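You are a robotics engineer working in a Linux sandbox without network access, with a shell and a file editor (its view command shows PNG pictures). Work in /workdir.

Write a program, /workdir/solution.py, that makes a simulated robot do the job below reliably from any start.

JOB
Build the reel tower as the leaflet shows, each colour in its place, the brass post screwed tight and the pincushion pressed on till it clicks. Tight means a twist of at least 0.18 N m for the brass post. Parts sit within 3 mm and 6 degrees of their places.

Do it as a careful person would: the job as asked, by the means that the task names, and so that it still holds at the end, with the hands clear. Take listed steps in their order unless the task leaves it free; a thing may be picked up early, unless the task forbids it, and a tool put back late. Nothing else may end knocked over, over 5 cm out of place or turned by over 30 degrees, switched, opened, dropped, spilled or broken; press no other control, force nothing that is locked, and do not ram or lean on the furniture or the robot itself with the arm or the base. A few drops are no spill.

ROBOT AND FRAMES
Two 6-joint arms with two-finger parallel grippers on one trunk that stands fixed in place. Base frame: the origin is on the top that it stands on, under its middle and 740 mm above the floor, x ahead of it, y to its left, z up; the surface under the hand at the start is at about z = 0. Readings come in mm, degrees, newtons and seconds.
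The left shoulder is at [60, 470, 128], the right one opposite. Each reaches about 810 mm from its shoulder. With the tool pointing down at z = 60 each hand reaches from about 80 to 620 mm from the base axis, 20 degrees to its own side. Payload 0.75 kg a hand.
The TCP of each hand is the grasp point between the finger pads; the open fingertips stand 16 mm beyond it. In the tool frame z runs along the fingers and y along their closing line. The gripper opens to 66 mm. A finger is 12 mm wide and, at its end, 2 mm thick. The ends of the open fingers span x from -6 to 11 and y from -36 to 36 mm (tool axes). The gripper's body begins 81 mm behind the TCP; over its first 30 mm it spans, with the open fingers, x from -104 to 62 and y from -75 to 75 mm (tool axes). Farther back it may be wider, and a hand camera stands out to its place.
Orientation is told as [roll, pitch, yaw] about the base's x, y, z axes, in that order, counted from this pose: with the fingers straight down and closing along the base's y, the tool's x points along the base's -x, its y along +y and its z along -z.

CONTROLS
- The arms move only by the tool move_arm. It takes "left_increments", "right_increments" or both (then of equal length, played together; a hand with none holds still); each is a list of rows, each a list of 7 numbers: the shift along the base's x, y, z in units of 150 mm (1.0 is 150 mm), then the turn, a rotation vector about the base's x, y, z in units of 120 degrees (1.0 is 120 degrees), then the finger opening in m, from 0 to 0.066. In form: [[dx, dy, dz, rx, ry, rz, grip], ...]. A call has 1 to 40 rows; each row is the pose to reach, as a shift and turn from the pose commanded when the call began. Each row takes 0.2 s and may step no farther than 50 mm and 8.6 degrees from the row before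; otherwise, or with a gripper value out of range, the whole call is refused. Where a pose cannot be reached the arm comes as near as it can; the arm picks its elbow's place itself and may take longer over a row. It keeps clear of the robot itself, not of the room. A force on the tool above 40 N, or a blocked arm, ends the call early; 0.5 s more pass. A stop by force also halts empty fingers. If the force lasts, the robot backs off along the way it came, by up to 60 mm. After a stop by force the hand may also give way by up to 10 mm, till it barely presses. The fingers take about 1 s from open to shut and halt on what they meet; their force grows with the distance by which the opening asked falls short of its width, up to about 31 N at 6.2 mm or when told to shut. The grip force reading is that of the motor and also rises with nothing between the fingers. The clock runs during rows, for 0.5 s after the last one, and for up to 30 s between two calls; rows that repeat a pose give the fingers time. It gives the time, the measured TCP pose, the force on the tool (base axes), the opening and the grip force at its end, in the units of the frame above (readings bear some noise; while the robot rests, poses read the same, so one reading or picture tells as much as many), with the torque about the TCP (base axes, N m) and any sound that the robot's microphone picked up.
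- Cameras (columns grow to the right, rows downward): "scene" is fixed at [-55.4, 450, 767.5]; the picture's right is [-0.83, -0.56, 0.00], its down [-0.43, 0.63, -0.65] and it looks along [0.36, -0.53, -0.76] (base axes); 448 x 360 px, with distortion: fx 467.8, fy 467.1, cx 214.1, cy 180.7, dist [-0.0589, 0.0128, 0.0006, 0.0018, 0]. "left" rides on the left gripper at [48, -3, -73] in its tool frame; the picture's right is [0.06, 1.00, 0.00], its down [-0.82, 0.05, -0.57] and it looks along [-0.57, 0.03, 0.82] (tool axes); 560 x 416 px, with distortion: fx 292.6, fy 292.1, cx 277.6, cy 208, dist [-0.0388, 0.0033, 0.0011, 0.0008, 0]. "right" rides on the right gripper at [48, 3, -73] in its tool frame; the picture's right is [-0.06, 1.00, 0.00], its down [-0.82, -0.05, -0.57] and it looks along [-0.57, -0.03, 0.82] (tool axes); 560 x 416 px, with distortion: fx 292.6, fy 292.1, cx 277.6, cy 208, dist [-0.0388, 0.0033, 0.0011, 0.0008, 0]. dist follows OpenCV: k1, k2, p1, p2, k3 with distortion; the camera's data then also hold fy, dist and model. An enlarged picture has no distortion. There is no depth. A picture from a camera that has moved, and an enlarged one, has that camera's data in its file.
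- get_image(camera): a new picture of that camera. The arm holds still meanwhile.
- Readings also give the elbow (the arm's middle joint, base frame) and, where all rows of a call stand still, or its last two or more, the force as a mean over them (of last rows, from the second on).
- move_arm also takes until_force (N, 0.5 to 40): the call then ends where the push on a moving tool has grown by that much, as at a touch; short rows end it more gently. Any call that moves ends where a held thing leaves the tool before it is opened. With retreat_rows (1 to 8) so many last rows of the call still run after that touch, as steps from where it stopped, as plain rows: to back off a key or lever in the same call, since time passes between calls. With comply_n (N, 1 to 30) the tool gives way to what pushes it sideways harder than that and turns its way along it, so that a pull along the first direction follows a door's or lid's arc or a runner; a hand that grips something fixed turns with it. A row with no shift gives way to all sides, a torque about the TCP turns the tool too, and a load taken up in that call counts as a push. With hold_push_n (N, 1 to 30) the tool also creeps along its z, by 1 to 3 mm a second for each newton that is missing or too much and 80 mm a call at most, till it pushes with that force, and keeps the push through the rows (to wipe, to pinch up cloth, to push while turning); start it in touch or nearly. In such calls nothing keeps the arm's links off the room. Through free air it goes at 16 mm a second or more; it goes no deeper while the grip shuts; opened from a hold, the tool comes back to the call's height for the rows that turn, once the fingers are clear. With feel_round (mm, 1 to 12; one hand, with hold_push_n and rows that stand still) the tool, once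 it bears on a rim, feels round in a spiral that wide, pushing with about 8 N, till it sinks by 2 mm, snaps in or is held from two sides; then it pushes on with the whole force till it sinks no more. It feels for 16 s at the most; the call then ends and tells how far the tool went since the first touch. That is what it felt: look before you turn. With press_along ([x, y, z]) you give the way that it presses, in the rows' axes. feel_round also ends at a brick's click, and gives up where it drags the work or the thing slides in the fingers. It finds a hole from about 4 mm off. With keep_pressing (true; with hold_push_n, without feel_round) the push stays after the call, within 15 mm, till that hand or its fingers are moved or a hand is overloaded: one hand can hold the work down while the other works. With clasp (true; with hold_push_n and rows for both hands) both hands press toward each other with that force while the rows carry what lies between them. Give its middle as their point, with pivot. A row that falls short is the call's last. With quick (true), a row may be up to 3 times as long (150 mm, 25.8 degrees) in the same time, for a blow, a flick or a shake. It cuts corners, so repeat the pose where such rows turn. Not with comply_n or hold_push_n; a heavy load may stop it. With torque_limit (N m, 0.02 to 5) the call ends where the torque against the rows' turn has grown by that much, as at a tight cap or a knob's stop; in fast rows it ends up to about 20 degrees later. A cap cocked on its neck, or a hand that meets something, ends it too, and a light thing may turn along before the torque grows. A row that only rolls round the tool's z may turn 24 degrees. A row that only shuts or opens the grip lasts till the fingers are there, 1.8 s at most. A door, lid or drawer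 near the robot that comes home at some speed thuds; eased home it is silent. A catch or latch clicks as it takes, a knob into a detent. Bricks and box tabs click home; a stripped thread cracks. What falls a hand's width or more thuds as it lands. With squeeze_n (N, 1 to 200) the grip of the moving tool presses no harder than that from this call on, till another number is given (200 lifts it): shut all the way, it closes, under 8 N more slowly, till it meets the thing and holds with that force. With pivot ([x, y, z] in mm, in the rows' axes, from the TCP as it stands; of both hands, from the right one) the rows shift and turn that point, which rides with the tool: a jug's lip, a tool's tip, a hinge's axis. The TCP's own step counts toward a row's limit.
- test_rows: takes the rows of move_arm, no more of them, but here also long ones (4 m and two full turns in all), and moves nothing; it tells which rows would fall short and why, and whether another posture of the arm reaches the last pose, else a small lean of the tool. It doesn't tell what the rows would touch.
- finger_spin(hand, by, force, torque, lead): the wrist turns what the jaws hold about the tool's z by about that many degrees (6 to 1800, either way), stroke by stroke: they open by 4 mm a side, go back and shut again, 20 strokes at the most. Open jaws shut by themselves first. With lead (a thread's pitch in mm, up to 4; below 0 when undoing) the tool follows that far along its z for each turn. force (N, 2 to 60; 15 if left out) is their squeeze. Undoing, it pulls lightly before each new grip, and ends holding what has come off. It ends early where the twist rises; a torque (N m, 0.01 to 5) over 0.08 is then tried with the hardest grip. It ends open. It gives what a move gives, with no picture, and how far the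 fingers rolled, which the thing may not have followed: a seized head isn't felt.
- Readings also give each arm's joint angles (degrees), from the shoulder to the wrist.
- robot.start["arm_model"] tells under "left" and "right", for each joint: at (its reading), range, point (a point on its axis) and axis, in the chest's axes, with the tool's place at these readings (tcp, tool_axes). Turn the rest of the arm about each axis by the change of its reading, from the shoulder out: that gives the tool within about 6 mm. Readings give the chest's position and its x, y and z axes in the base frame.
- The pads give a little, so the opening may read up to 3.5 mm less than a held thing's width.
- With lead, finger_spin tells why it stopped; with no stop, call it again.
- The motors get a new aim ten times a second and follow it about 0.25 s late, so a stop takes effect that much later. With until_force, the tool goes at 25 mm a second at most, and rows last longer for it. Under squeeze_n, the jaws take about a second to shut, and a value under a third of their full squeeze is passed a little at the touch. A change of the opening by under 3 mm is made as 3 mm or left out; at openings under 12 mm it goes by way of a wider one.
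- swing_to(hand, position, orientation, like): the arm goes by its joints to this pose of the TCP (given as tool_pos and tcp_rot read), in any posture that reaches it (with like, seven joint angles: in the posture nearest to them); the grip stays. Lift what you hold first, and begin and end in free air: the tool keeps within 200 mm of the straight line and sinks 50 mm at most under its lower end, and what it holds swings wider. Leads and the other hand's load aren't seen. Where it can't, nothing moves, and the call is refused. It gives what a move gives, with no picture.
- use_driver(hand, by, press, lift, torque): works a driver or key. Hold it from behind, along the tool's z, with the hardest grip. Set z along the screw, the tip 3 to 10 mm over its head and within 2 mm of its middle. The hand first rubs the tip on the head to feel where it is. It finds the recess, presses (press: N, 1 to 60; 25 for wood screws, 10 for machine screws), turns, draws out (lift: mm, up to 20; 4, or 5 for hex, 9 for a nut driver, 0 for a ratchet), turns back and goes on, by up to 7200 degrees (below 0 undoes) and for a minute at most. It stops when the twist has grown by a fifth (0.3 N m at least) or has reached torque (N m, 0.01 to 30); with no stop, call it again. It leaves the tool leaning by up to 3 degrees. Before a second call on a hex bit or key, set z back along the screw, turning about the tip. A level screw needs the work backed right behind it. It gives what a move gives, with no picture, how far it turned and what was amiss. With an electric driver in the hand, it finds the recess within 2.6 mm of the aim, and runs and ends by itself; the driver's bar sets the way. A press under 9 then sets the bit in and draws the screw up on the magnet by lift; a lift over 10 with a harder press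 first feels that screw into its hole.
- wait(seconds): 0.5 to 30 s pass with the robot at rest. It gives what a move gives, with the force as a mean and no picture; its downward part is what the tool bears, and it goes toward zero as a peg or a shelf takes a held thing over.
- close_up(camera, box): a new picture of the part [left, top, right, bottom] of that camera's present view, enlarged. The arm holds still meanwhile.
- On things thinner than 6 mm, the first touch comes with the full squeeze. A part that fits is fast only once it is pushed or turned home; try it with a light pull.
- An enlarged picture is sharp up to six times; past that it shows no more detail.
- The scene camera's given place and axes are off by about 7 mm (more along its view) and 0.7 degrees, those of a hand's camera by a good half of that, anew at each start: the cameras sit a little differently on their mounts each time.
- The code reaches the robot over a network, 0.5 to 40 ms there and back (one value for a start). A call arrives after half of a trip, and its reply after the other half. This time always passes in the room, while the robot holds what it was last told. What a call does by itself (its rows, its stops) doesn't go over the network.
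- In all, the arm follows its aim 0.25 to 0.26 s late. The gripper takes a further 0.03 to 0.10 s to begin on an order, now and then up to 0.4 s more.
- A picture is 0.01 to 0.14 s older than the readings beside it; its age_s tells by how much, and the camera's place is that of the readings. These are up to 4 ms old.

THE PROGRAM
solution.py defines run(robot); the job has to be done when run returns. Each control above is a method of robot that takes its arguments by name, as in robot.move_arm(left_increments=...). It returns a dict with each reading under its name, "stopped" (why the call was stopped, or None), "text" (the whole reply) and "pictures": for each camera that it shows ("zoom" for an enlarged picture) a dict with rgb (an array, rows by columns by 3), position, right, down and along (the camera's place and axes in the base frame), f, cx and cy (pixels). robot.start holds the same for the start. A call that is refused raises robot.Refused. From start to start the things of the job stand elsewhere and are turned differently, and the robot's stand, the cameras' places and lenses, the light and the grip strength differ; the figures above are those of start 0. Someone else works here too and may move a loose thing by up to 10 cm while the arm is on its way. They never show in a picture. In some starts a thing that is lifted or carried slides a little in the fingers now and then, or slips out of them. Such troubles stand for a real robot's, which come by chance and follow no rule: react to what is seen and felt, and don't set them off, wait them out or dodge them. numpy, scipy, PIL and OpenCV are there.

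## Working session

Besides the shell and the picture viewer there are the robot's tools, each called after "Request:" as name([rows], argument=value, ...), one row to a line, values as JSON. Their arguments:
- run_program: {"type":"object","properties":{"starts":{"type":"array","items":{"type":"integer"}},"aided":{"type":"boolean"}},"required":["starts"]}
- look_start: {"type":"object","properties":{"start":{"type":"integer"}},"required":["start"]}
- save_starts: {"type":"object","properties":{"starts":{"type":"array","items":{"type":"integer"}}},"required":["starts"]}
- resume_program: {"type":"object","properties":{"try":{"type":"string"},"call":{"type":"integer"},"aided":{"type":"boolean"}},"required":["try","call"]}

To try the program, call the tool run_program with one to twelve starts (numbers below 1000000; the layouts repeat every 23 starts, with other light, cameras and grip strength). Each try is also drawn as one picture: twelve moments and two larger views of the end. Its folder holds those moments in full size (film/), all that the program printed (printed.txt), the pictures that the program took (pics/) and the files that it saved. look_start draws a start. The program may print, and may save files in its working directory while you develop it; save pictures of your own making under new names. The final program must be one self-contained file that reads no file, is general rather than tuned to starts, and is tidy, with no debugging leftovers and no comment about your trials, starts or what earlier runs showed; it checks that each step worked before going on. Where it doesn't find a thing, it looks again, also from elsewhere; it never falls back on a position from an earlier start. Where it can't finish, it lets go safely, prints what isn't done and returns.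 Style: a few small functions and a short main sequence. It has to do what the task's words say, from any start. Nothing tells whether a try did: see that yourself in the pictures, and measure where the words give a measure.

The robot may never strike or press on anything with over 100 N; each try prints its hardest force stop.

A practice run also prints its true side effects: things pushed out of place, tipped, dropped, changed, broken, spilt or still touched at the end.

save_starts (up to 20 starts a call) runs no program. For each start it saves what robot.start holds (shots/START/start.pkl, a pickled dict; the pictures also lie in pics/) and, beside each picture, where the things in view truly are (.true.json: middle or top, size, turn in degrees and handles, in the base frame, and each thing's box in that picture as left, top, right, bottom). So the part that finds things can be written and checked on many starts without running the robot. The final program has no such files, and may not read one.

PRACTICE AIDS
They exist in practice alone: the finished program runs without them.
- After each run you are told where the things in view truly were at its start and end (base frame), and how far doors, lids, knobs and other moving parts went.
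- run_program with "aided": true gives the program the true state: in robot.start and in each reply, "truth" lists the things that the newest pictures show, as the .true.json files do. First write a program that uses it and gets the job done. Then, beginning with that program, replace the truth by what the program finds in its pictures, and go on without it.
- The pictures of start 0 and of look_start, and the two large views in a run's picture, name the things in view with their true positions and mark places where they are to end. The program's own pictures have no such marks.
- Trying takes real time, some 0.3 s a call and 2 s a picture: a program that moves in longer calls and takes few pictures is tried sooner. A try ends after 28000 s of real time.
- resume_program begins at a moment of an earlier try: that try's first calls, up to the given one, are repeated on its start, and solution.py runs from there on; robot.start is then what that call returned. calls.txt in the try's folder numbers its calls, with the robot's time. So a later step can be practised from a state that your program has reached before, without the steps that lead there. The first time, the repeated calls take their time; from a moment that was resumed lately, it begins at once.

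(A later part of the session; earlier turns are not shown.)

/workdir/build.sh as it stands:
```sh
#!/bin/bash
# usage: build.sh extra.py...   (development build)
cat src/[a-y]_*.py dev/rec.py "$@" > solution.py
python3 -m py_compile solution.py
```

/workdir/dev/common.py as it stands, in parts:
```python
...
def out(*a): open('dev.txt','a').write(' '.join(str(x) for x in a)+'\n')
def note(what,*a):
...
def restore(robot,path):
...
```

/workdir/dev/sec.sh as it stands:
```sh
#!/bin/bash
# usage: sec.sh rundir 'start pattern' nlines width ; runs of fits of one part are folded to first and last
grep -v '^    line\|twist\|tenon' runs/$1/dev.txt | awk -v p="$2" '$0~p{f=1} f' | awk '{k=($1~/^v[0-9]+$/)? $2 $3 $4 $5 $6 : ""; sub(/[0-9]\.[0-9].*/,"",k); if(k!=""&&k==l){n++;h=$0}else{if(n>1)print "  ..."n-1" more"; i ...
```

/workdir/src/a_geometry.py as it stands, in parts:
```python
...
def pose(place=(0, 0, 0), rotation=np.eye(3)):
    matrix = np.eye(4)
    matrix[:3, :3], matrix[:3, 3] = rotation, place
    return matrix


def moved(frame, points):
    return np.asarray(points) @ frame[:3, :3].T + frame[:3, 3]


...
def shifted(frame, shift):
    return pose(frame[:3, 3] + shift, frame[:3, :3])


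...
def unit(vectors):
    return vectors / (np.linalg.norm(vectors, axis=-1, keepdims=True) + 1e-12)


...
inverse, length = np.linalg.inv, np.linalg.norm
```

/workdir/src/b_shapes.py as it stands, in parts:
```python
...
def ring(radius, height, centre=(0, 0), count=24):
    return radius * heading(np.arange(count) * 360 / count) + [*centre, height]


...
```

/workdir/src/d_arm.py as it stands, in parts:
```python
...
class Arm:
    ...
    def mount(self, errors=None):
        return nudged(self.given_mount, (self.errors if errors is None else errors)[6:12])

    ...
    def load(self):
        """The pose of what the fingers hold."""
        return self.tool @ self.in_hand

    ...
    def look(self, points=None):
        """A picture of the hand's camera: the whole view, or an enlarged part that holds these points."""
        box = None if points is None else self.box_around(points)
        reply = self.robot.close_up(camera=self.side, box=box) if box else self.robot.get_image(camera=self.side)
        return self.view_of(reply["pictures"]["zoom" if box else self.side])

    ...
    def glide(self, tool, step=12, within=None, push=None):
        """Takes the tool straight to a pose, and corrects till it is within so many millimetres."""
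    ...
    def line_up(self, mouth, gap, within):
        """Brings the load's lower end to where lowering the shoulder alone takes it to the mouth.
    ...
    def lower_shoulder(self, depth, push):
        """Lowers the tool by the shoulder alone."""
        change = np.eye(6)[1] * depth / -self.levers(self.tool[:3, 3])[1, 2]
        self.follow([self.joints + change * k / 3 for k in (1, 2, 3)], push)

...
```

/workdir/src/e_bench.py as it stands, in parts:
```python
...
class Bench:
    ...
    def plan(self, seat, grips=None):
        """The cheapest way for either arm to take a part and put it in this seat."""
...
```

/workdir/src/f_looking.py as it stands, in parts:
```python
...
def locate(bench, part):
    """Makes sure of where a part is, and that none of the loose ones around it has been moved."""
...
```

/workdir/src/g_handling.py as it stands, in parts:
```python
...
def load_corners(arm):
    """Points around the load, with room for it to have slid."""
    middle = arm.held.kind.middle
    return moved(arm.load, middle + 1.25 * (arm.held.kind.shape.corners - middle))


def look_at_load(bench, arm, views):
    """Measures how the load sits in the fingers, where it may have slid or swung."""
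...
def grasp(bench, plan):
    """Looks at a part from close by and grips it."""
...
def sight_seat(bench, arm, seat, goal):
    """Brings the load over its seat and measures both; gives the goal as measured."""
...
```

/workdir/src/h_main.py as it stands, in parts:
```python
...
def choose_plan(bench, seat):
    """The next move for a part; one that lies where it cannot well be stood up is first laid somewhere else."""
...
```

View /workdir/pics/m1.png

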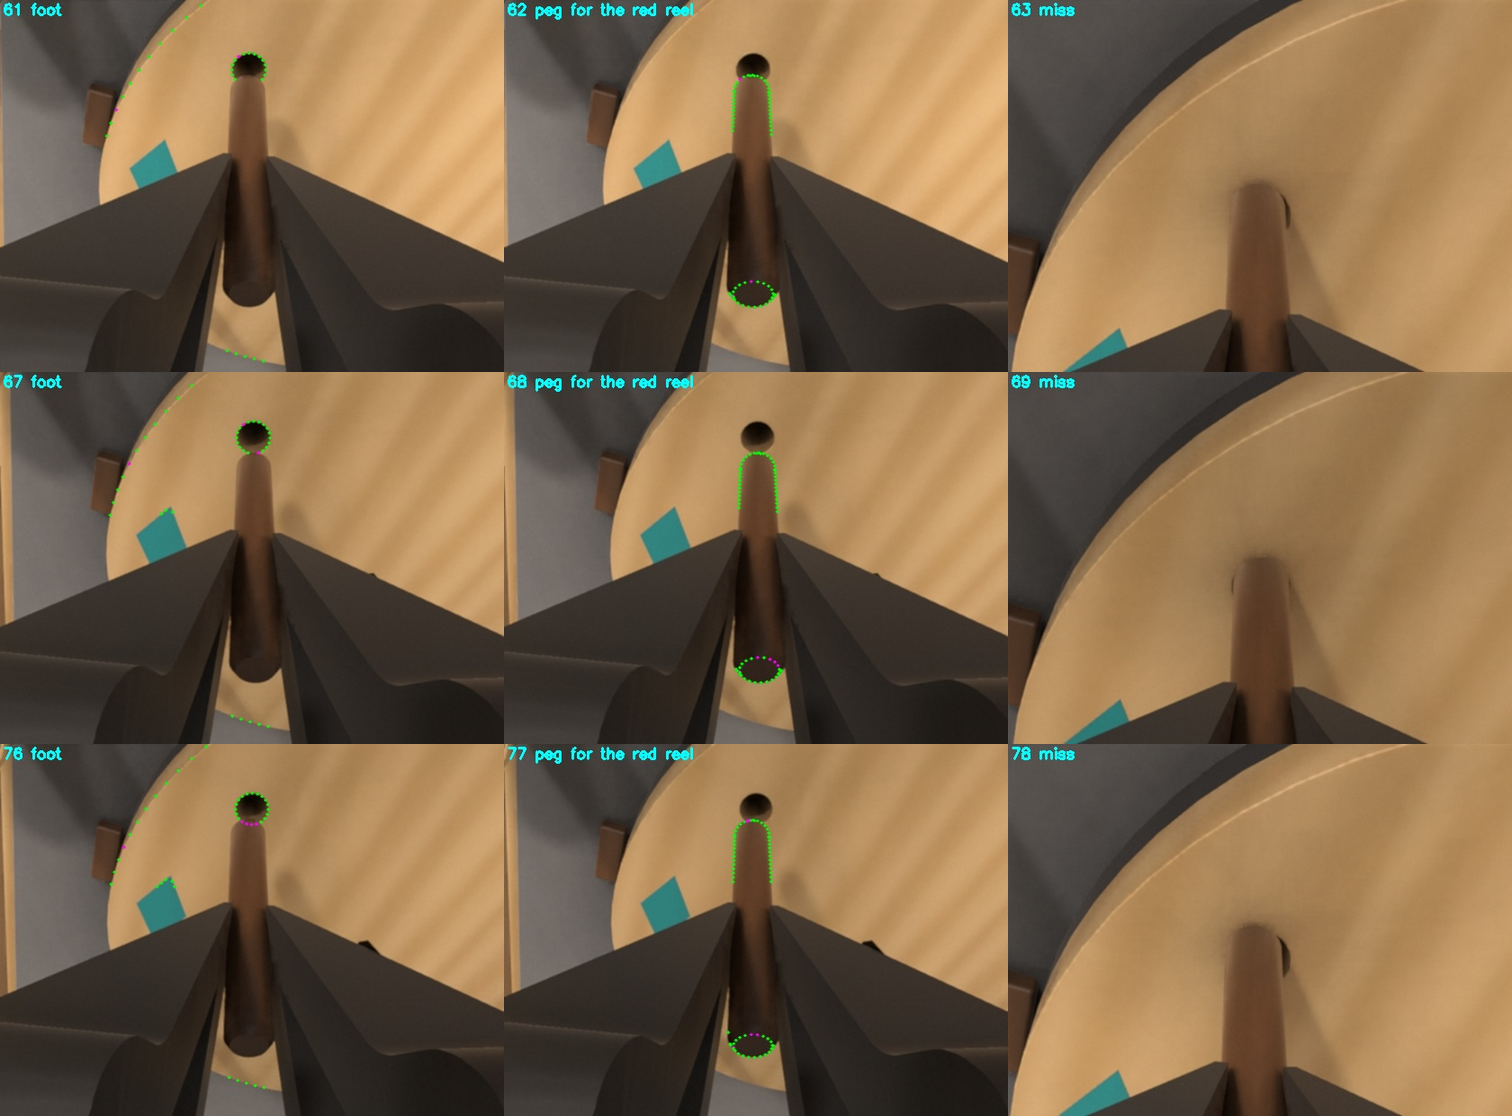

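```bash
cd /workdir; cat > dev/miss.py <<'E'
import sys,glob,re
for d in sum([sorted(glob.glob(f'runs/{r}_*')) for r in sys.argv[1:]],[]):
    cur=None;seq=[];side=''
    def flush():
        if cur and len(seq)>1: print(d[5:],cur,side,' '.join(seq))
    for l in open(d+'/dev.txt'):
        if l.startswith('=='): flush();cur=re.sub(r'for the | reel|#.*\n','',l[3:]);seq=[]
        m=re.match(r'\s+plan .* (left|right) (-?\d+) ',l)
        if m: side=m[1][0]+m[2]
        m=re.match(r'\s+push (\d+) sunk (\S+)',l)
        if m:
            if m[1]=='0': seq.append(m[2])
            else: seq[-1]+='/'+m[2]
    flush()
E
python3 dev/miss.py 023 027; python3 - <<'E'
import pickle,glob
log=pickle.load(open(sorted(glob.glob('/workdir/runs/019*'))[0]+'/log.pkl','rb'))
for l in log[::-1]:
    if l['res'].get('truth'):
        print(str(l['res']['truth'])[:900]);break
E
```

```text
023_start1 blue try 5  r0 -22.2/-32.3 -21.2/-31.9 -23.3/-33.3 -20.7/-32.6 -23.1/-35.0 -22.1/-34.2
023_start1 yellow try 6  r0 2.1/2.1 2.7/2.9 6.5
023_start10 peg green try 0  r12 2.6/3.8 6.0
023_start10 peg yellow try 0  r24 2.1/2.1 3.1/5.8
023_start12 peg yellow try 0  r24 0.4/0.4 5.0
023_start12 peg purple try 0  r12 0.1/0.2 7.9
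023_start12 pincushion try 0  r0 -4.4/-3.5 4.4
023_start15 peg white try 0  r24 0.0/-0.1 5.6
023_start15 peg pink try 0  r12 0.9/1.1 4.2
023_start15 peg purple try 0  l12 0.2/0.2 5.7
023_start15 pincushion try 1  r0 -5.3/-5.4 -1.3/-1.4 4.1
023_start17 peg yellow try 0  r24 2.2/2.5 4.7
023_start19 peg yellow try 0  r24 2.2/2.7 1.7/1.7 3.9/5.6
023_start19 brass post try 2  r0 0.8/3.0 6.8
023_start3 peg yellow try 0  r24 2.6/2.8 4.6
023_start3 peg red try 0  l12 1.5/1.5 3.2/5.2
023_start4 peg pink try 0  r12 -0.2/0.1 5.5
023_start6 peg yellow try 0  r24 0.4/0.4 4.5
023_start8 peg green try 0  r12 2.3/3.3 2.4/2.5 1.9/1.9 2.0/2.0 5.4
023_start8 peg blue try 0  l34 1.0/1.7 2.5/7.3
023_start8 column try 1  r0 1.5/1.6 4.3
023_start8 peg purple try 0  l24 0.8/1.0 9.1
027_start21 peg blue try 0  l34 0.9/0.9 1.5/6.8
027_start21 peg yellow try 0  r24 2.3/2.3 2.4/2.4 3.0/5.3
027_start23 peg yellow try 0  r24 1.5/2.3 1.7/1.7 1.4/2.5 1.4/1.4 3.0/5.4
027_start24 brass post try 2  r0 1.7/1.8 8.9
027_start25 peg green try 0  r12 2.3/2.3 5.3
027_start25 peg red try 0  l12 1.6/1.6 2.7/3.5 2.1/2.2 2.1/2.3 2.2/2.2 1.8/1.8 5.7
027_start25 peg red try 3  r12 2.6/2.7 6.0
027_start25 column try 0  r0 1.9/1.9 6.6
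027_start25 tier try 0  l24 1.2/1.7 0.6/3.7 8.2
027_start28 peg green try 0  r12 2.4/2.9 2.5/2.9 5.5
027_start28 column try 0  r24 1.4/1.4 1.4/1.4 1.6/1.6 1.3/1.3 3.0/3.1 2.1/2.6
027_start28 peg purple try 0  l24 0.6/3.0 7.7
027_start32 peg green try 0  l24 0.7/1.7 6.3
027_start34 peg green try 0  l24 1.7/1.9 6.0
027_start36 peg green try 0  r12 2.3/2.3 2.9/2.9 5.7
027_start36 peg red try 0  l12 1.8/2.0 4.2
027_start37 peg green try 0  r12 2.5/2.8 2.5/2.5 4.0
027_start37 peg blue try 0  l34 0.5/0.5 0.0/0.1 0.1/0.1 3.3/8.9
027_start37 peg yellow try 0  r24 1.4/1.5 2.7/3.0 2.8/5.0
027_start37 pincushion try 0  r0 6.1 5.5
027_start39 peg blue try 0  l34 0.6/0.7 3.0/8.5
027_start39 peg yellow try 0  r24 1.3/1.3 2.5/5.3
[{'name': 'reel peg', 'centre': [255.0, 200.0, 40.0], 'size': [8.0, 8.0, 62.0], 'yaw': -90.0, 'tilt': 0, 'foot_top_z': [9.0, 71.0]}, {'name': 'silk reel', 'centre': [315.0, -328.0, 31.0], 'size': [26.0, 26.0, 44.0], 'yaw': -90.0, 'tilt': 0, 'foot_top_z': [9.0, 53.0]}, {'name': 'reel peg', 'centre': [255.0, 152.0, 40.0], 'size': [8.0, 8.0, 62.0], 'yaw': -90.0, 'tilt': 0, 'foot_top_z': [9.0, 71.0]}, {'name': 'reel peg', 'centre': [255.0, 104.0, 40.0], 'size': [8.0, 8.0, 62.0], 'yaw': -90.0, 'tilt': 0, 'foot_top_z': [9.0, 71.0]}, {'name': 'silk reel', 'centre': [369.0, -382.0, 31.0], 'size': [26.0, 26.0, 44.0], 'yaw': -115.0, 'tilt': 0, 'foot_top_z': [9.0, 53.0]}, {'name': 'reel peg', 'centre': [255.0, 56.0, 40.0], 'size': [8.0, 8.0, 62.0], 'yaw': -90.0, 'tilt': 0, 'foot_top_z': [9.0, 71.0]}, {'name': 'silk reel', 'centre': [248.0, -249.0, 31.0], 'size': [26.0, 26.0, 44.0], 'yaw': -54.0, 't
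```

```bash
cd /workdir; cat src/c_camera.py; cat dev/exp10.py; cat dev/rec.py
```

```text
# ------------------------------------------------------------------ pictures

class View:
    """A picture with the calibrated pose of its camera."""

    def __init__(self, picture, frame, occluders=(), grey=None):
        self.rgb, self.grey = picture["rgb"].astype(np.float32), grey
        self.frame, self.eye, self.occluders = frame, frame[:3, 3], list(occluders)
        self.focal = np.array([picture["f"], picture.get("fy", picture["f"])])
        self.middle = np.array([picture["cx"], picture["cy"]])
        self.distortion = np.array(picture.get("dist", np.zeros(5)), float)
        self.size = np.array(self.rgb.shape[1::-1])

    def move(self, correction):
        self.frame = correction @ self.frame
        self.eye, self.occluders = self.frame[:3, 3], [(shape, correction @ frame) for shape, frame in self.occluders]

    def project(self, points):
        local = (points - self.eye) @ self.frame[:3, :3]
        a, b = (local[..., k] / np.maximum(local[..., 2], 1) for k in (0, 1))
        a, b = np.clip(a, -2, 2), np.clip(b, -2, 2)
        k1, k2, p1, p2, _ = self.distortion
        square = a * a + b * b
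        gain = 1 + k1 * square + k2 * square ** 2
        return self.middle + self.focal * np.stack([a * gain + 2 * p1 * a * b + p2 * (square + 2 * a * a),
                                                    b * gain + 2 * p2 * a * b + p1 * (square + 2 * b * b)], -1)

    def hit(self, pixels, height):
        """Where the rays through these pixels come down to a height."""
        flat_ = (pixels - self.middle) / self.focal
        flat_ = flat_ * (1 - self.distortion[0] * (flat_ ** 2).sum(-1, keepdims=True))
        rays = flat_ @ self.frame[:3, :2].T + self.frame[:3, 2]
        return self.eye + rays * (height - self.eye[2]) / np.minimum(rays[..., 2:], -.05)

    def shows(self, pixels, margin=2):
        return ((pixels > margin) & (pixels < self.size - 1 - margin)).all(-1)

    def colours(self, pixels):
        grid = pixels.reshape(-1, pixels.shape[-2], 2).astype(np.float32)
        found = cv2.remap(self.rgb, grid, None, cv2.INTER_CUBIC, borderMode=cv2.BORDER_REPLICATE)
        return found.reshape(pixels.shape[:-1] + (3,))

    def scale(self, point):
        """Pixels to the millimetre at a point."""
        return self.focal[0] / max((point - self.eye) @ self.frame[:3, 2], 1)

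    def hidden(self, points, others=()):
        hidden = np.zeros(len(points), bool)
        for shape, frame in [*self.occluders, *others]:
            back = inverse(frame)
            hidden |= shape.hides(moved(back, self.eye), moved(back, points))
        return hidden


class EdgeScan:
    """The edges that a picture shows across the lines of a shape, within `reach` mm of where they should be."""

    STEPS = 30

    def __init__(self, view, shape, frame, reach, others=()):
        points, tangents = shape.lines_from(moved(inverse(frame), view.eye))
        points, tangents = moved(frame, points), tangents @ frame[:3, :3].T
        seen = view.shows(view.project(points)) & ~view.hidden(points, [(shape, frame), *others])
        self.points, tangents = points[seen], tangents[seen]
        self.pixels = view.project(self.points)
        along = unit(view.project(self.points + .1 * tangents) - self.pixels)
        self.across = along[:, ::-1] * [1, -1]
        self.scale = view.scale(frame[:3, 3])
        self.step = max(reach * self.scale / self.STEPS, .4)
        self.slopes = np.stack([((view.project(moved(nudged(pose(frame[:3, 3]), change), self.points - frame[:3, 3]))
                                  - self.pixels) * self.across).sum(1) / (.01 * self.step) for change in .01 * np.eye(6)], 1)
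        self.strength, self.place = self.find_edges(view, along) if seen.any() else np.zeros((2, 0, 2 * self.STEPS + 1))

    def find_edges(self, view, along):
        """For each point and step across its line: how sure an edge is there, and exactly where."""
        steps = np.arange(-self.STEPS, self.STEPS + 1)
        grid = self.pixels[:, None] + self.across[:, None] * (steps * self.step)[:, None]
        spread = np.clip(.35 * self.scale, .7, 4)
        profile = np.mean([view.colours(grid + along[:, None] * spread * k) for k in (-1, -.5, 0, .5, 1)], 0)
        blur = max(.8 / self.step, .8)
        change = gaussian_filter1d(profile, blur, axis=1, order=1) * blur
        slope, contrast = length(change, axis=2), length(change / (profile.clip(0) + 25), axis=2)
        before, after = np.roll(slope, 1, 1), np.roll(slope, -1, 1)
        peak = (slope > before) & (slope >= after) & view.shows(grid, 1) & (abs(steps) < self.STEPS)
        sure = contrast ** 2 / (contrast ** 2 + .035 ** 2) * (.6 + .4 * contrast / (contrast + .1))
        return peak * sure, steps + (before - after) / np.minimum(2 * (before - 2 * slope + after), -1e-6)


def freedom(frame, pivot, spread):
    """The ways in which a pose may be off: by so much along and about the axes of a pivot."""
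    directions, lever = pivot[:3, :3].T, frame[:3, 3] - pivot[:3, 3]
    return np.r_[np.c_[directions, np.zeros((3, 3))], np.c_[np.cross(np.radians(directions), lever), directions]].T * spread


def fit(shape, frame, views, spread, reaches, others=(), jump=np.zeros(6)):
    """The pose near `frame` at which the shape's lines lie on the pictures' edges.

    `spread` holds the likely error of `frame`: six numbers, or a matrix whose columns are the ways it may be off.
    The search begins `jump` times these away.
    """
    ways = np.diag(spread) if np.ndim(spread) == 1 else np.asarray(spread)
    amounts, random = jump, np.random.default_rng(0)
    for reach in reaches:
        scans = [EdgeScan(view, shape, nudged(frame, ways @ amounts), reach, others) for view in views]
        strength, place, slopes = (np.vstack([getattr(scan, name) for scan in scans]) for name in ("strength", "place", "slopes"))
        if len(strength) >= 10:
            amounts = best_amounts(strength, place, slopes @ ways, amounts, random)
    return nudged(frame, ways @ amounts)


def borne_out(shape, frame, views, others=()):
    """For each visible point on the shape's lines: whether a picture shows an edge there."""
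    scans = [EdgeScan(view, shape, frame, 1, others) for view in views]
    near = np.concatenate([(scan.strength * (abs(scan.place) * scan.step < max(.25 * scan.scale, .8))).max(1) for scan in scans])
    return near > .25 if len(near) >= 10 else np.zeros(10, bool)


def fit_widely(shape, frame, views, pivot, spread, reaches, others=(), further=()):
    """The best of several fits, as a line easily settles on the wrong edge, and the share of the lines borne out.

    They begin at `frame`, on all sides of it, and at any `further` poses, till one is beyond doubt.
    """
    sideways = unit(views[-1].frame[:3, 1::-1].T @ freedom(frame, pivot, spread)[:3])
    jumps = [np.zeros(6)] + [size * way for size in (1.1, -1.1, 2.2, -2.2) for way in sideways]
    results = []
    for start, jump in [(frame, jump) for jump in jumps] + [(start, jumps[0]) for start in further]:
        found = fit(shape, start, views, freedom(start, pivot, spread), reaches, others, jump)
        matches = borne_out(shape, found, views, others)
        results.append(((matches - .35).sum() * (1.1 if start is frame else 1), found, matches.mean()))
        if max(results, key=lambda result: result[0])[2] > np.interp(len(results), [0, len(jumps) - 1, len(jumps)], [.88, .88, .75]):
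            break
    return max(results, key=lambda result: result[0])[1:]


def best_amounts(strength, place, slopes, amounts, random):
    """Searches the scans for the change that puts most points on edges, first at random and then by least squares."""
    steps, rows = EdgeScan.STEPS, np.arange(len(strength))
    identity, change = np.eye(len(amounts)), np.zeros(len(amounts))
    normal = slopes.T @ slopes / len(slopes)
    for width in (5, 3.5, 2.5, 1.7):
        offsets = np.arange(-round(3 * width), round(3 * width) + 1)
        near = grey_dilation(np.log(strength + 1e-9), structure=[-.5 * (offsets / width) ** 2], mode="constant", cval=-20)
        near = np.exp(near).astype(np.float32)
        scatter = np.linalg.cholesky(inverse(identity + normal / (width ** 2 / 2) ** 2))
        tries = change + random.normal(size=(1200, len(change))) @ scatter.T * random.uniform(0, 1.2, (1200, 1))
        index = np.float32(tries) @ np.float32(slopes.T)
        index = (index.clip(-steps, steps) + (steps + .5)).astype(np.int32) + np.int32(rows * near.shape[1])
        scores = near.take(index).sum(1) - .01 * len(rows) * ((amounts + tries) ** 2).sum(1)
        change = tries[scores.argmax()]
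    for width in (2.5, 2, 1.5, 1.5, 1.5):
        weights = strength * np.exp(-.5 * ((place - (slopes @ change)[:, None]) / width) ** 2)
        chosen = weights.argmax(1)
        weights = weights[rows, chosen, None] * slopes / (4 * width ** 2)
        change = np.linalg.solve(weights.T @ slopes + identity, weights.T @ place[rows, chosen] - amounts)
    return amounts + change
def body(robot):
    bench,steps=restore(robot,'/workdir/runs/023_start1/ck216.pkl');arm=bench.right
    q=np.array([37,-22.8,152.1,-9,59.1,146]);T=arm.tool_at(q)
    for dz in (0,10,20,30,40): out('admits',dz,arm.admits(shifted(T,dz*Z)))
    arm.opening=43;bench.travel(arm,shifted(T,50*Z))
    for dz in (0,10,20,30,40): out('admits',dz,arm.admits(shifted(T,dz*Z)))
    for k in range(2):
        try: arm.glide(T,within=1.8)
        except Trouble as t: out('T',t,arm.joints,arm.aim is None)
        for dz in (0,30): out('admits',dz,arm.admits(shifted(T,dz*Z)))
    try: arm.glide(shifted(T,60*Z));out(difference(shifted(T,60*Z),arm.tool))
    except Trouble as t: out('T',t,arm.joints,arm.aim is None)
    bench.park(*bench.arms)
import pickle, time as _time
class Rec:
    """development wrapper: logs every call"""
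    def __init__(s,robot):
        s.r=robot; s.start=robot.start; s.Refused=robot.Refused; s.log=[]; s.n=0
        s.log.append(dict(n=0,name='start',args={},res=s._strip(robot.start)))
    def _strip(s,res):
        o={k:v for k,v in res.items() if k not in('pictures','text')}
        o['text']=res.get('text','')
        o['pictures']={c:{a:b for a,b in p.items() if a!='rgb'} for c,p in res.get('pictures',{}).items()}
        return o
    def __getattr__(s,name):
        f=getattr(s.r,name)
        def call(**kw):
            s.n+=1
            t=_time.time()
            res=f(**kw)
            s.log.append(dict(n=s.n,name=name,args=kw,res=s._strip(res),dt=_time.time()-t))
            return res
        return call
    def save(s):
        pickle.dump(s.log,open('log.pkl','wb'))
```

```bash
cd /workdir; dev/sec.sh 027_start28 '== column try 0' 62 150; echo; dev/sec.sh 027_start30 '== yellow reel try 0' 45 170
```

```text
== column try 0 # 442 t 617.8 cpu 117
 v137,v138 inspect column 0.44 [0. 0.1 -0.2 0. 0. 0.7]
 plan column 3.6 right 24 [53. 45. 49. -5. 65. 15.] [53. 3. 113. 5. 42. -9.] at [453. 30. 68.] [0 0 1.]
 v139 column 0.77 [1. 0.9 -0.1 -0.1 0.1 -0.3]
 gripped # 450 F [9.1 11.8 0.6] w 26.4 32.9 
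 v140 foot 0.96 [0.5 1.6 -1. -0.1 0 0. ]
 v141 column 0.70 [0.3 0.8 -0.6 -0.1 -0.3 4.4]
 push 0 sunk 1.4 off [0.5 0.5 -1.4] # 460 F [-2.7 -3.7 6.7] w 26.4 32.8 
 push 7 sunk 1.4 off [0.7 0.6 -1.4] # 461 F [-0.4 0.5 7.5] w 26.4 33.0 
 v 142
 v143 foot 0.99 [0. -0.4 0.1 0 0 0. ]
 v144 column 0.67 [-0.6 -0.8 0.1 -0.5 0.3 -5.3]
 push 0 sunk 1.4 off [0.7 -0.3 -1.4] # 475 F [-3.0 -3.1 6.7] w 26.4 32.7 
 push 7 sunk 1.4 off [0.8 -0.1 -1.4] # 476 F [-2.3 -2.1 5.3] w 26.4 32.7 
 v 145
 v146 foot 0.98 [-0.2 0.2 -0.1 0 0. 0. ]
 v147 column 0.72 [-0.3 -0.7 0.1 -0.4 0.2 5. ]
 push 0 sunk 1.6 off [1.4 1.8 -1.6] # 487 F [-2.5 -4.3 7.5] w 26.4 32.9 
 push 7 sunk 1.6 off [1.5 1.8 -1.6] # 488 F [-1.2 -1.0 5.6] w 26.4 32.7 
 v 148
 v149 foot 1.00 [0.3 0.2 0. 0 0. 0. ]
 v150 column 0.70 [-1.4 -1.8 0.2 -1.2 0.9 -0.8]
 push 0 sunk 1.3 off [0 0.1 -1.3] # 495 F [-2.7 -2.7 8.2] w 26.4 32.9 
 push 7 sunk 1.3 off [0.1 0.3 -1.3] # 496 F [-1.8 -2.1 7.7] w 26.4 33.5 
 v 151
 v152 foot 0.99 [0.1 0. 0.2 0. 0. 0. ]
 v153 column 0.63 [-0.3 -0.4 0. -0.3 0.2 1.5]
 push 0 sunk 3.0 off [1.2 0.8 -3. ] # 505 F [-1.5 -2.5 5.8] w 26.4 33.0 
 push 7 sunk 3.1 off [1.2 0.8 -3.1] # 506 F [-1.1 0.2 6.5] w 26.4 33.5 
 v 154
 v155 foot 1.00 [0 0.1 0.1 0 0 0. ]
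 v156 column 0.63 [0.6 0.7 0. 0.5 -0.4 -2.9]
 push 0 sunk 2.1 off [0.3 -0.5 -2.1] # 514 F [-2.7 -2.5 2.9] w 26.2 32.6 
 push 7 sunk 2.6 off [0.3 -0.3 -2.6] # 515 F [-0.8 -0.9 5.8] w 26.2 32.9 
 v 157
TROUBLE the column does not go in
 v158 column 0.74 [0.8 1.2 0.4 1. -0.7 -0.4]
 home 2 left 0.5 # 524 F [3.6 4.3 8.1] w 26.2 32.7 
== column try 1 # 527 t 728.5 cpu 162
 v159,v160 inspect column 0.47 [0.7 -2.4 1.1 0.2 -0.1 -1.9]
 plan column 1.6 right 0 [59. 44. 47. 1. 90. -118.] [55. 16. 91. 1. 75. -6.] at [342. 8. 68.] [0 0 1.]
 v161 column 0.72 [-1.5 -0.5 -0.9 -0.1 0.1 1.5]
 gripped # 535 F [4.6 7.5 0.1] w 26.2 32.8 
 v162 foot 1.00 [0.9 0.7 -1.3 0 0. 0.1]
 v163 column 0.62 [0.4 -0.2 -0.5 -0.3 -0.3 -1.7]
 push 0 sunk 6.0 off [-1.5 -1.6 -6. ] # 545 F [-2.0 -2.4 0.0] w 26.2 32.7 
 home 0 left 0.0 # 546 F [4.4 5.9 -0.1] w 26.2 33.3 
 v164 column 0.62 [0.8 1.2 -0.1 0.8 -0.5 1.5]
 v165 column 0.75 [-0.4 0.3 -1.2 0.1 0 0.1]
== tier try 0 # 552 t 765.5 cpu 174
 v166,v167 inspect tier 0.82 [2.4 2.2 2.2 0.4 0.6 0 ]
 plan tier 10.8 left 24 [24. 15. 114. 30. 36. -56.] [67. 36. 59. 0 63. 11.] at [447. 211. 17.] [0. 0 1.]
 v168 tier 1.00 [-1.7 -4. -2.7 -0.1 0.1 -0.1]
 gripped # 561 F [-4.3 3.4 2.1] w 29.4 33.3 
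 v169 foot 1.00 [1.1 -0.9 -0.6 0 0 0. ]
 v170 tier 0.81 [0 -0.5 -0.9 2. 1.1 0.1]
 v171 column 0.72 [0.6 -0.3 -0.1 0.4 0.1 -1. ]
 push 0 sunk 8.3 off [0.2 0.1 -8.3] # 570 F [-4.5 8.0 -2.9] w 29.4 33.0 
 home 0 left 1.9 # 571 F [4.9 -10.7 -0.6] w 29.4 32.7 
 home 5 left 0.2 # 572 F [0.9 -1.8 1.6] w 29.4 33.1 
 v172 tier 0.87 [0.1 -0.2 0. -0.3 0.1 -0.1]
 v173 tier 0.84 [0.4 -0.2 -0.3 -0.4 -0.1 0.3]

== yellow try 0 # 236 t 328.2 cpu 62
 v69,v70 inspect yellow 0.53 [0.7 0.5 1.4 -0.3 0. -0.5]
 plan yellow 23.6 right 54 [-32. 6. 137. 36. 61. 38.] [71. 26. 102. -68. 55. 117.] at [297. -486. 14.] [0.05 1. 0. ]
 v71 yellow 0.96 [0.3 0.2 -1.2 -0.5 0. 0.2]
 gripped # 245 F [-0.1 -0.3 2.4] w 24.0 33.4 
 v72 foot 0.00 [0. 0. 0. 0. 0. 0.]
 ...2 more
 v75 foot 0.00 [0. 0. 0. 0. 0. 0.]
TROUBLE the yellow cannot be lined up with its seat
 v76 yellow 0.92 [-0.4 0.4 0.1 -0.2 -0.2 0 ]
 home 2 left 1.2 # 267 F [-0.6 -4.5 12.7] w 24.0 32.9 
== red try 0 # 270 t 371.5 cpu 68
 v77,v78 inspect red 0.59 [1.3 1. -0.1 -0.4 0.4 0 ]
 plan red 0.3 right 0 [38. 8. 117. 1. 54. -20.] [67. 28. 81. 0. 71. -6.] at [332. -261. 31.] [0 0 1.]
 v79 red 0.95 [-0.1 0.1 -0.1 0 0. 0 ]
 gripped # 278 F [1.4 0.6 6.7] w 24.4 33.3 
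 v80 foot 0.99 [0 1. -1.3 0. 0. 0.1]
 v81 red 0.81 [0.4 -0.4 -0.3 0. 0 0.1]
 v82 peg red 0.91 [-0.3 0.5 -0.3 0.2 0.1 0. ]
 push 0 sunk 5.9 off [0.7 0.3 -5.9] # 284 F [-0.3 -2.5 -0.7] w 24.4 32.7 
 home 0 left -0.5 # 285 F [0.1 0.8 6.9] w 24.4 33.8 
 v83 red 0.89 [0. 0. 0. 0. 0 0]
 v84 red 0.97 [-0.2 -0.1 -0.3 -0.5 -0.1 0. ]
== orange try 0 # 291 t 396.2 cpu 71
 v85,v86 inspect orange 0.66 [-0.3 0.6 0.7 -0.7 0.5 0. ]
 plan orange 0.5 right 0 [75. 27. 88. 0. 64. 47.] [61. 40. 60. 0. 79. 3.] at [177. -28. 31.] [0 0 1.]
 v87 orange 0.89 [0.6 -0.6 -0.4 0.1 -0.1 0. ]
 gripped # 298 F [-0.5 0.6 6.5] w 24.8 32.8 
 v88 foot 0.98 [0.6 1.4 -1.8 0 0.1 0 ]
 v89 orange 0.80 [0. 0.1 -0.1 0.1 0. 0 ]
 v90 peg orange 0.90 [-0.4 0.6 -0.2 0.4 0 0. ]
 push 0 sunk 6.6 off [0.6 -0.4 -6.6] # 306 F [-2.4 -4.0 0.2] w 24.8 33.0 
 home 0 left 0.4 # 307 F [0.2 0.8 10.2] w 24.8 33.7 
 v91 orange 0.91 [-0.1 0 0 -0.1 0.1 0 ]
 v92 orange 0.93 [-0.1 0.7 0.2 0 0 0. ]
== yellow try 1 # 313 t 419.3 cpu 73
 v93,v94 inspect yellow 0.39 [1.1 -1.7 -0.5 0. 0. 0. ]
 plan yellow 0.1 right 0 [59. 1. 127. 1. 51. 2.] [53. 33. 72. 1. 74. -5.] at [215. -214. 31.] [0. 0 1.]
 v95 yellow 0.95 [0.8 0.3 -0.3 0.2 -0.1 0 ]
 gripped # 320 F [0.8 2.1 5.4] w 24.8 32.6 
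 v96 foot 0.94 [1.2 0.7 -0.9 0. 0.1 0 ]
 v97 yellow 0.67 [-0.5 0.1 0.2 -0.2 -0.4 -0.3]
 v98 peg yellow 0.89 [-0.3 0.8 -0.2 -0.2 -0.1 0. ]
 push 0 sunk 5.2 off [0.7 0.3 -5.2] # 328 F [0.7 2.1 2.0] w 24.8 33.2 
 home 0 left 0.2 # 329 F [0.8 0.4 8.3] w 24.8 33.3 
```

```bash
cd /workdir; cat > dev/exp11.py <<'E'
def body(robot):
    bench,steps=restore(robot,CK)
    seat=[s for st in steps for s in st if s.part.name==NAME][0];part=seat.part
    locate(bench,part);plan=choose_plan(bench,seat);note("plan","",part,plan);arm=plan.arm
    grasp(bench,plan);arm.glide(shifted(arm.tool,28*Z),push=0)
    goal=sight_seat(bench,arm,seat,plan.goal);mouth=moved(goal,seat.depth*Z)
    eye=moved(arm.tool,arm.mount()[:3,3]);ray=unit(mouth-eye);out('ray',ray,'in hand',arm.in_hand[:3,3],arm.in_hand[:3,2])
    u=unit(ray*[1,1,0]);v=np.cross(Z,u)
    for a,b in [(10,0),(-10,0),(0,10),(0,-10),(0,0),(1,0),(2,0),(3,0),(4,0),(-1,0),(-2,0),(2,1.5),(2,-1.5),(1,1),(1,-1),(10,0)]:
        m=mouth+a*u+b*v
        arm.glide(pose(m+4*Z,goal[:3,:3])@inverse(arm.in_hand),within=3);arm.line_up(m,4,.5)
        arm.lower_shoulder(arm.load[2,3]-m[2]+6,0)
        d=arm.load[:3,3]-mouth;out('probe',a,b,'at',round(d@u,1),round(d@v,1),'sunk',round(-d[2],1),arm.reply[arm.side+'_contact_force'])
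        if abs(a)+abs(b) in (10,0): note('look',arm,mouth+ring(25,0),f'{a} {b}')
        arm.glide(shifted(arm.tool,(max(-d[2],0)+6)*Z),push=0)
    look_at_load(bench,arm,[arm.look(load_corners(arm))])
E
echo "CK,NAME='/workdir/runs/027_start25/ck186.pkl','peg for the red reel'" > dev/ck.py; ./build.sh dev/common.py dev/exp11.py dev/ck.py; sed -n 184,190p runs/027_start25/calls.txt | cut -c1-150
```

```text
184 292.3 s move_arm
185 293.5 s move_arm
186 293.5 s close_up
187 296.2 s move_arm
188 296.2 s get_image
189 296.2 s close_up
190 301.3 s move_arm
```

Request:
resume_program(try="027_start25", call=186)

```text
start 25: the program ran to its end; ended at 384 s after 104 calls; force stops 0; side effects: rt peg4 is still touched; picture: runs/028_start25/film.png
truly, at the start (base frame, mm): reel peg middle [255.0, 200.0, 40.0], turned -90.0 degrees; silk reel middle [285.0, -3.0, 31.0], turned 35.0 degrees; reel peg middle [255.0, 152.0, 40.0], turned -90.0 degrees; reel peg middle [255.0, 104.0, 40.0], turned -90.0 degrees; silk reel middle [385.0, -482.0, 31.0], turned -14.0 degrees; reel peg middle [255.0, 56.0, 40.0], turned -90.0 degrees; reel peg middle [310.0, 200.0, 40.0], turned -90.0 degrees; silk reel middle [217.0, -438.0, 31.0], turned -172.0 degrees; reel peg middle [310.0, 152.0, 40.0], turned -90.0 degrees; silk reel middle [418.0, -390.0, 31.0], turned 55.0 degrees; reel peg middle [310.0, 104.0, 40.0], turned -90.0 degrees; silk reel middle [220.0, -502.0, 31.0], turned 28.0 degrees; reel peg middle [310.0, 56.0, 40.0], turned -90.0 degrees; silk reel middle [470.0, -282.0, 31.0], turned -18.0 degrees; tower column middle [417.0, -72.0, 67.0], turned -2.0 degrees; upper tier middle [311.0, 279.0, 14.0], turned 78.0 degrees
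truly, at the end (base frame, mm): reel peg middle [367.0, -120.0, 50.0], turned -120.0 degrees; silk reel middle [131.0, -243.0, 13.0], turned -83.0 degrees; silk reel middle [385.0, -482.0, 31.0], turned -14.0 degrees; silk reel middle [179.0, -73.0, 31.0], turned -30.0 degrees; reel peg middle [249.0, -90.0, 74.0], turned -121.0 degrees; silk reel middle [217.0, -438.0, 31.0], turned -172.0 degrees; reel peg middle [246.0, -160.0, 50.0], turned 9.0 degrees; silk reel middle [418.0, -390.0, 31.0], turned 55.0 degrees; silk reel middle [220.0, -502.0, 31.0], turned 28.0 degrees; silk reel middle [470.0, -282.0, 31.0], turned -18.0 degrees; tower column middle [417.0, -72.0, 67.0], turned -2.0 degrees; upper tier middle [311.0, 279.0, 14.0], turned 78.0 degrees; brass post middle [418.0, -183.0, 22.0], turned 159.0 degrees; tower pincushion middle [486.0, -379.0, 25.0], turned 124.0 degrees; tower foot middle [300.0, -120.0, 21.0], turned -90.0 degrees; grey project board middle [340.0, -120.0, 12.0], turned -90.0 degrees
```

```bash
cd /workdir; grep -v '^    line' runs/028_start25/dev.txt | cut -c1-170
```

```text
   v1,v2 inspect peg for the red reel 0.71 [ 4.   3.9 -0.7 -0.2  0.1  0. ]
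  plan  peg for the red reel 1.8 left 12 [ 46.   3. 120.   1.  45.   2.] [70. 41. 57.  2. 70. -4.] at [316. 204.  39.] [0. 0. 1.]
   v3 peg for the red reel 0.81 [-2.9 -4.6 -1.1  0.7  0.3 -0. ]
   gripped # 197 t 309.8 F [3.3, -3.1, -0.4] w 6.5 32.7  
   v4 foot 0.89 [-0.5 -1.4 -1.4 -0.1  0.2 -0.1]
   v5 peg for the red reel 0.93 [ 0.7 -1.1 -0.6 -0.6 -0.4 -0. ]
ray [ 0.15 -0.4  -0.9 ] in hand [ 9.94  0.39 52.61] [-0.2  -0.   -0.98]
probe 10 0 at 10.6 -0.1 sunk 1.4 [-3.3, 8.8, 2.9]
   v 6
probe -10 0 at -9.1 0.4 sunk 1.4 [-2.8, 7.5, 4.7]
   v 7
probe 0 10 at 0.3 9.4 sunk 1.5 [0.7, -1.2, 5.9]
   v 8
probe 0 -10 at -0.1 -10.7 sunk 1.5 [0.7, -0.1, 5.0]
   v 9
probe 0 0 at -0.1 -0.5 sunk 2.0 [-0.6, 3.3, 2.5]
   v 10
probe 1 0 at 0.7 -0.2 sunk 2.8 [-2.5, 6.0, 1.3]
probe 2 0 at 1.1 -0.0 sunk 5.7 [-1.0, 4.1, -0.1]
probe 3 0 at 3.6 -0.9 sunk 1.5 [-3.0, 9.3, 4.4]
probe 4 0 at 4.1 -0.7 sunk 1.5 [-3.0, 7.1, 4.2]
probe -1 0 at -0.7 -0.9 sunk 1.4 [-0.5, 1.4, 6.2]
probe -2 0 at -2.3 -0.4 sunk 1.5 [-2.6, 9.4, 3.5]
probe 2 1.5 at 1.7 1.3 sunk 1.4 [0.0, 0.2, 5.9]
probe 2 -1.5 at 2.2 -2.1 sunk 1.4 [-1.0, 4.4, 5.3]
probe 1 1 at 0.5 0.7 sunk 2.7 [0.6, -1.0, 2.8]
probe 1 -1 at 0.4 0.0 sunk 4.9 [-1.2, 5.1, 0.4]
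probe 10 0 at 9.6 0.4 sunk 1.4 [-3.7, 11.2, 3.2]
   v 11
   v12 peg for the red reel 0.98 [ 0.1 -0.2  0.3 -0.5 -0.1  0. ]
END cpu 2
```

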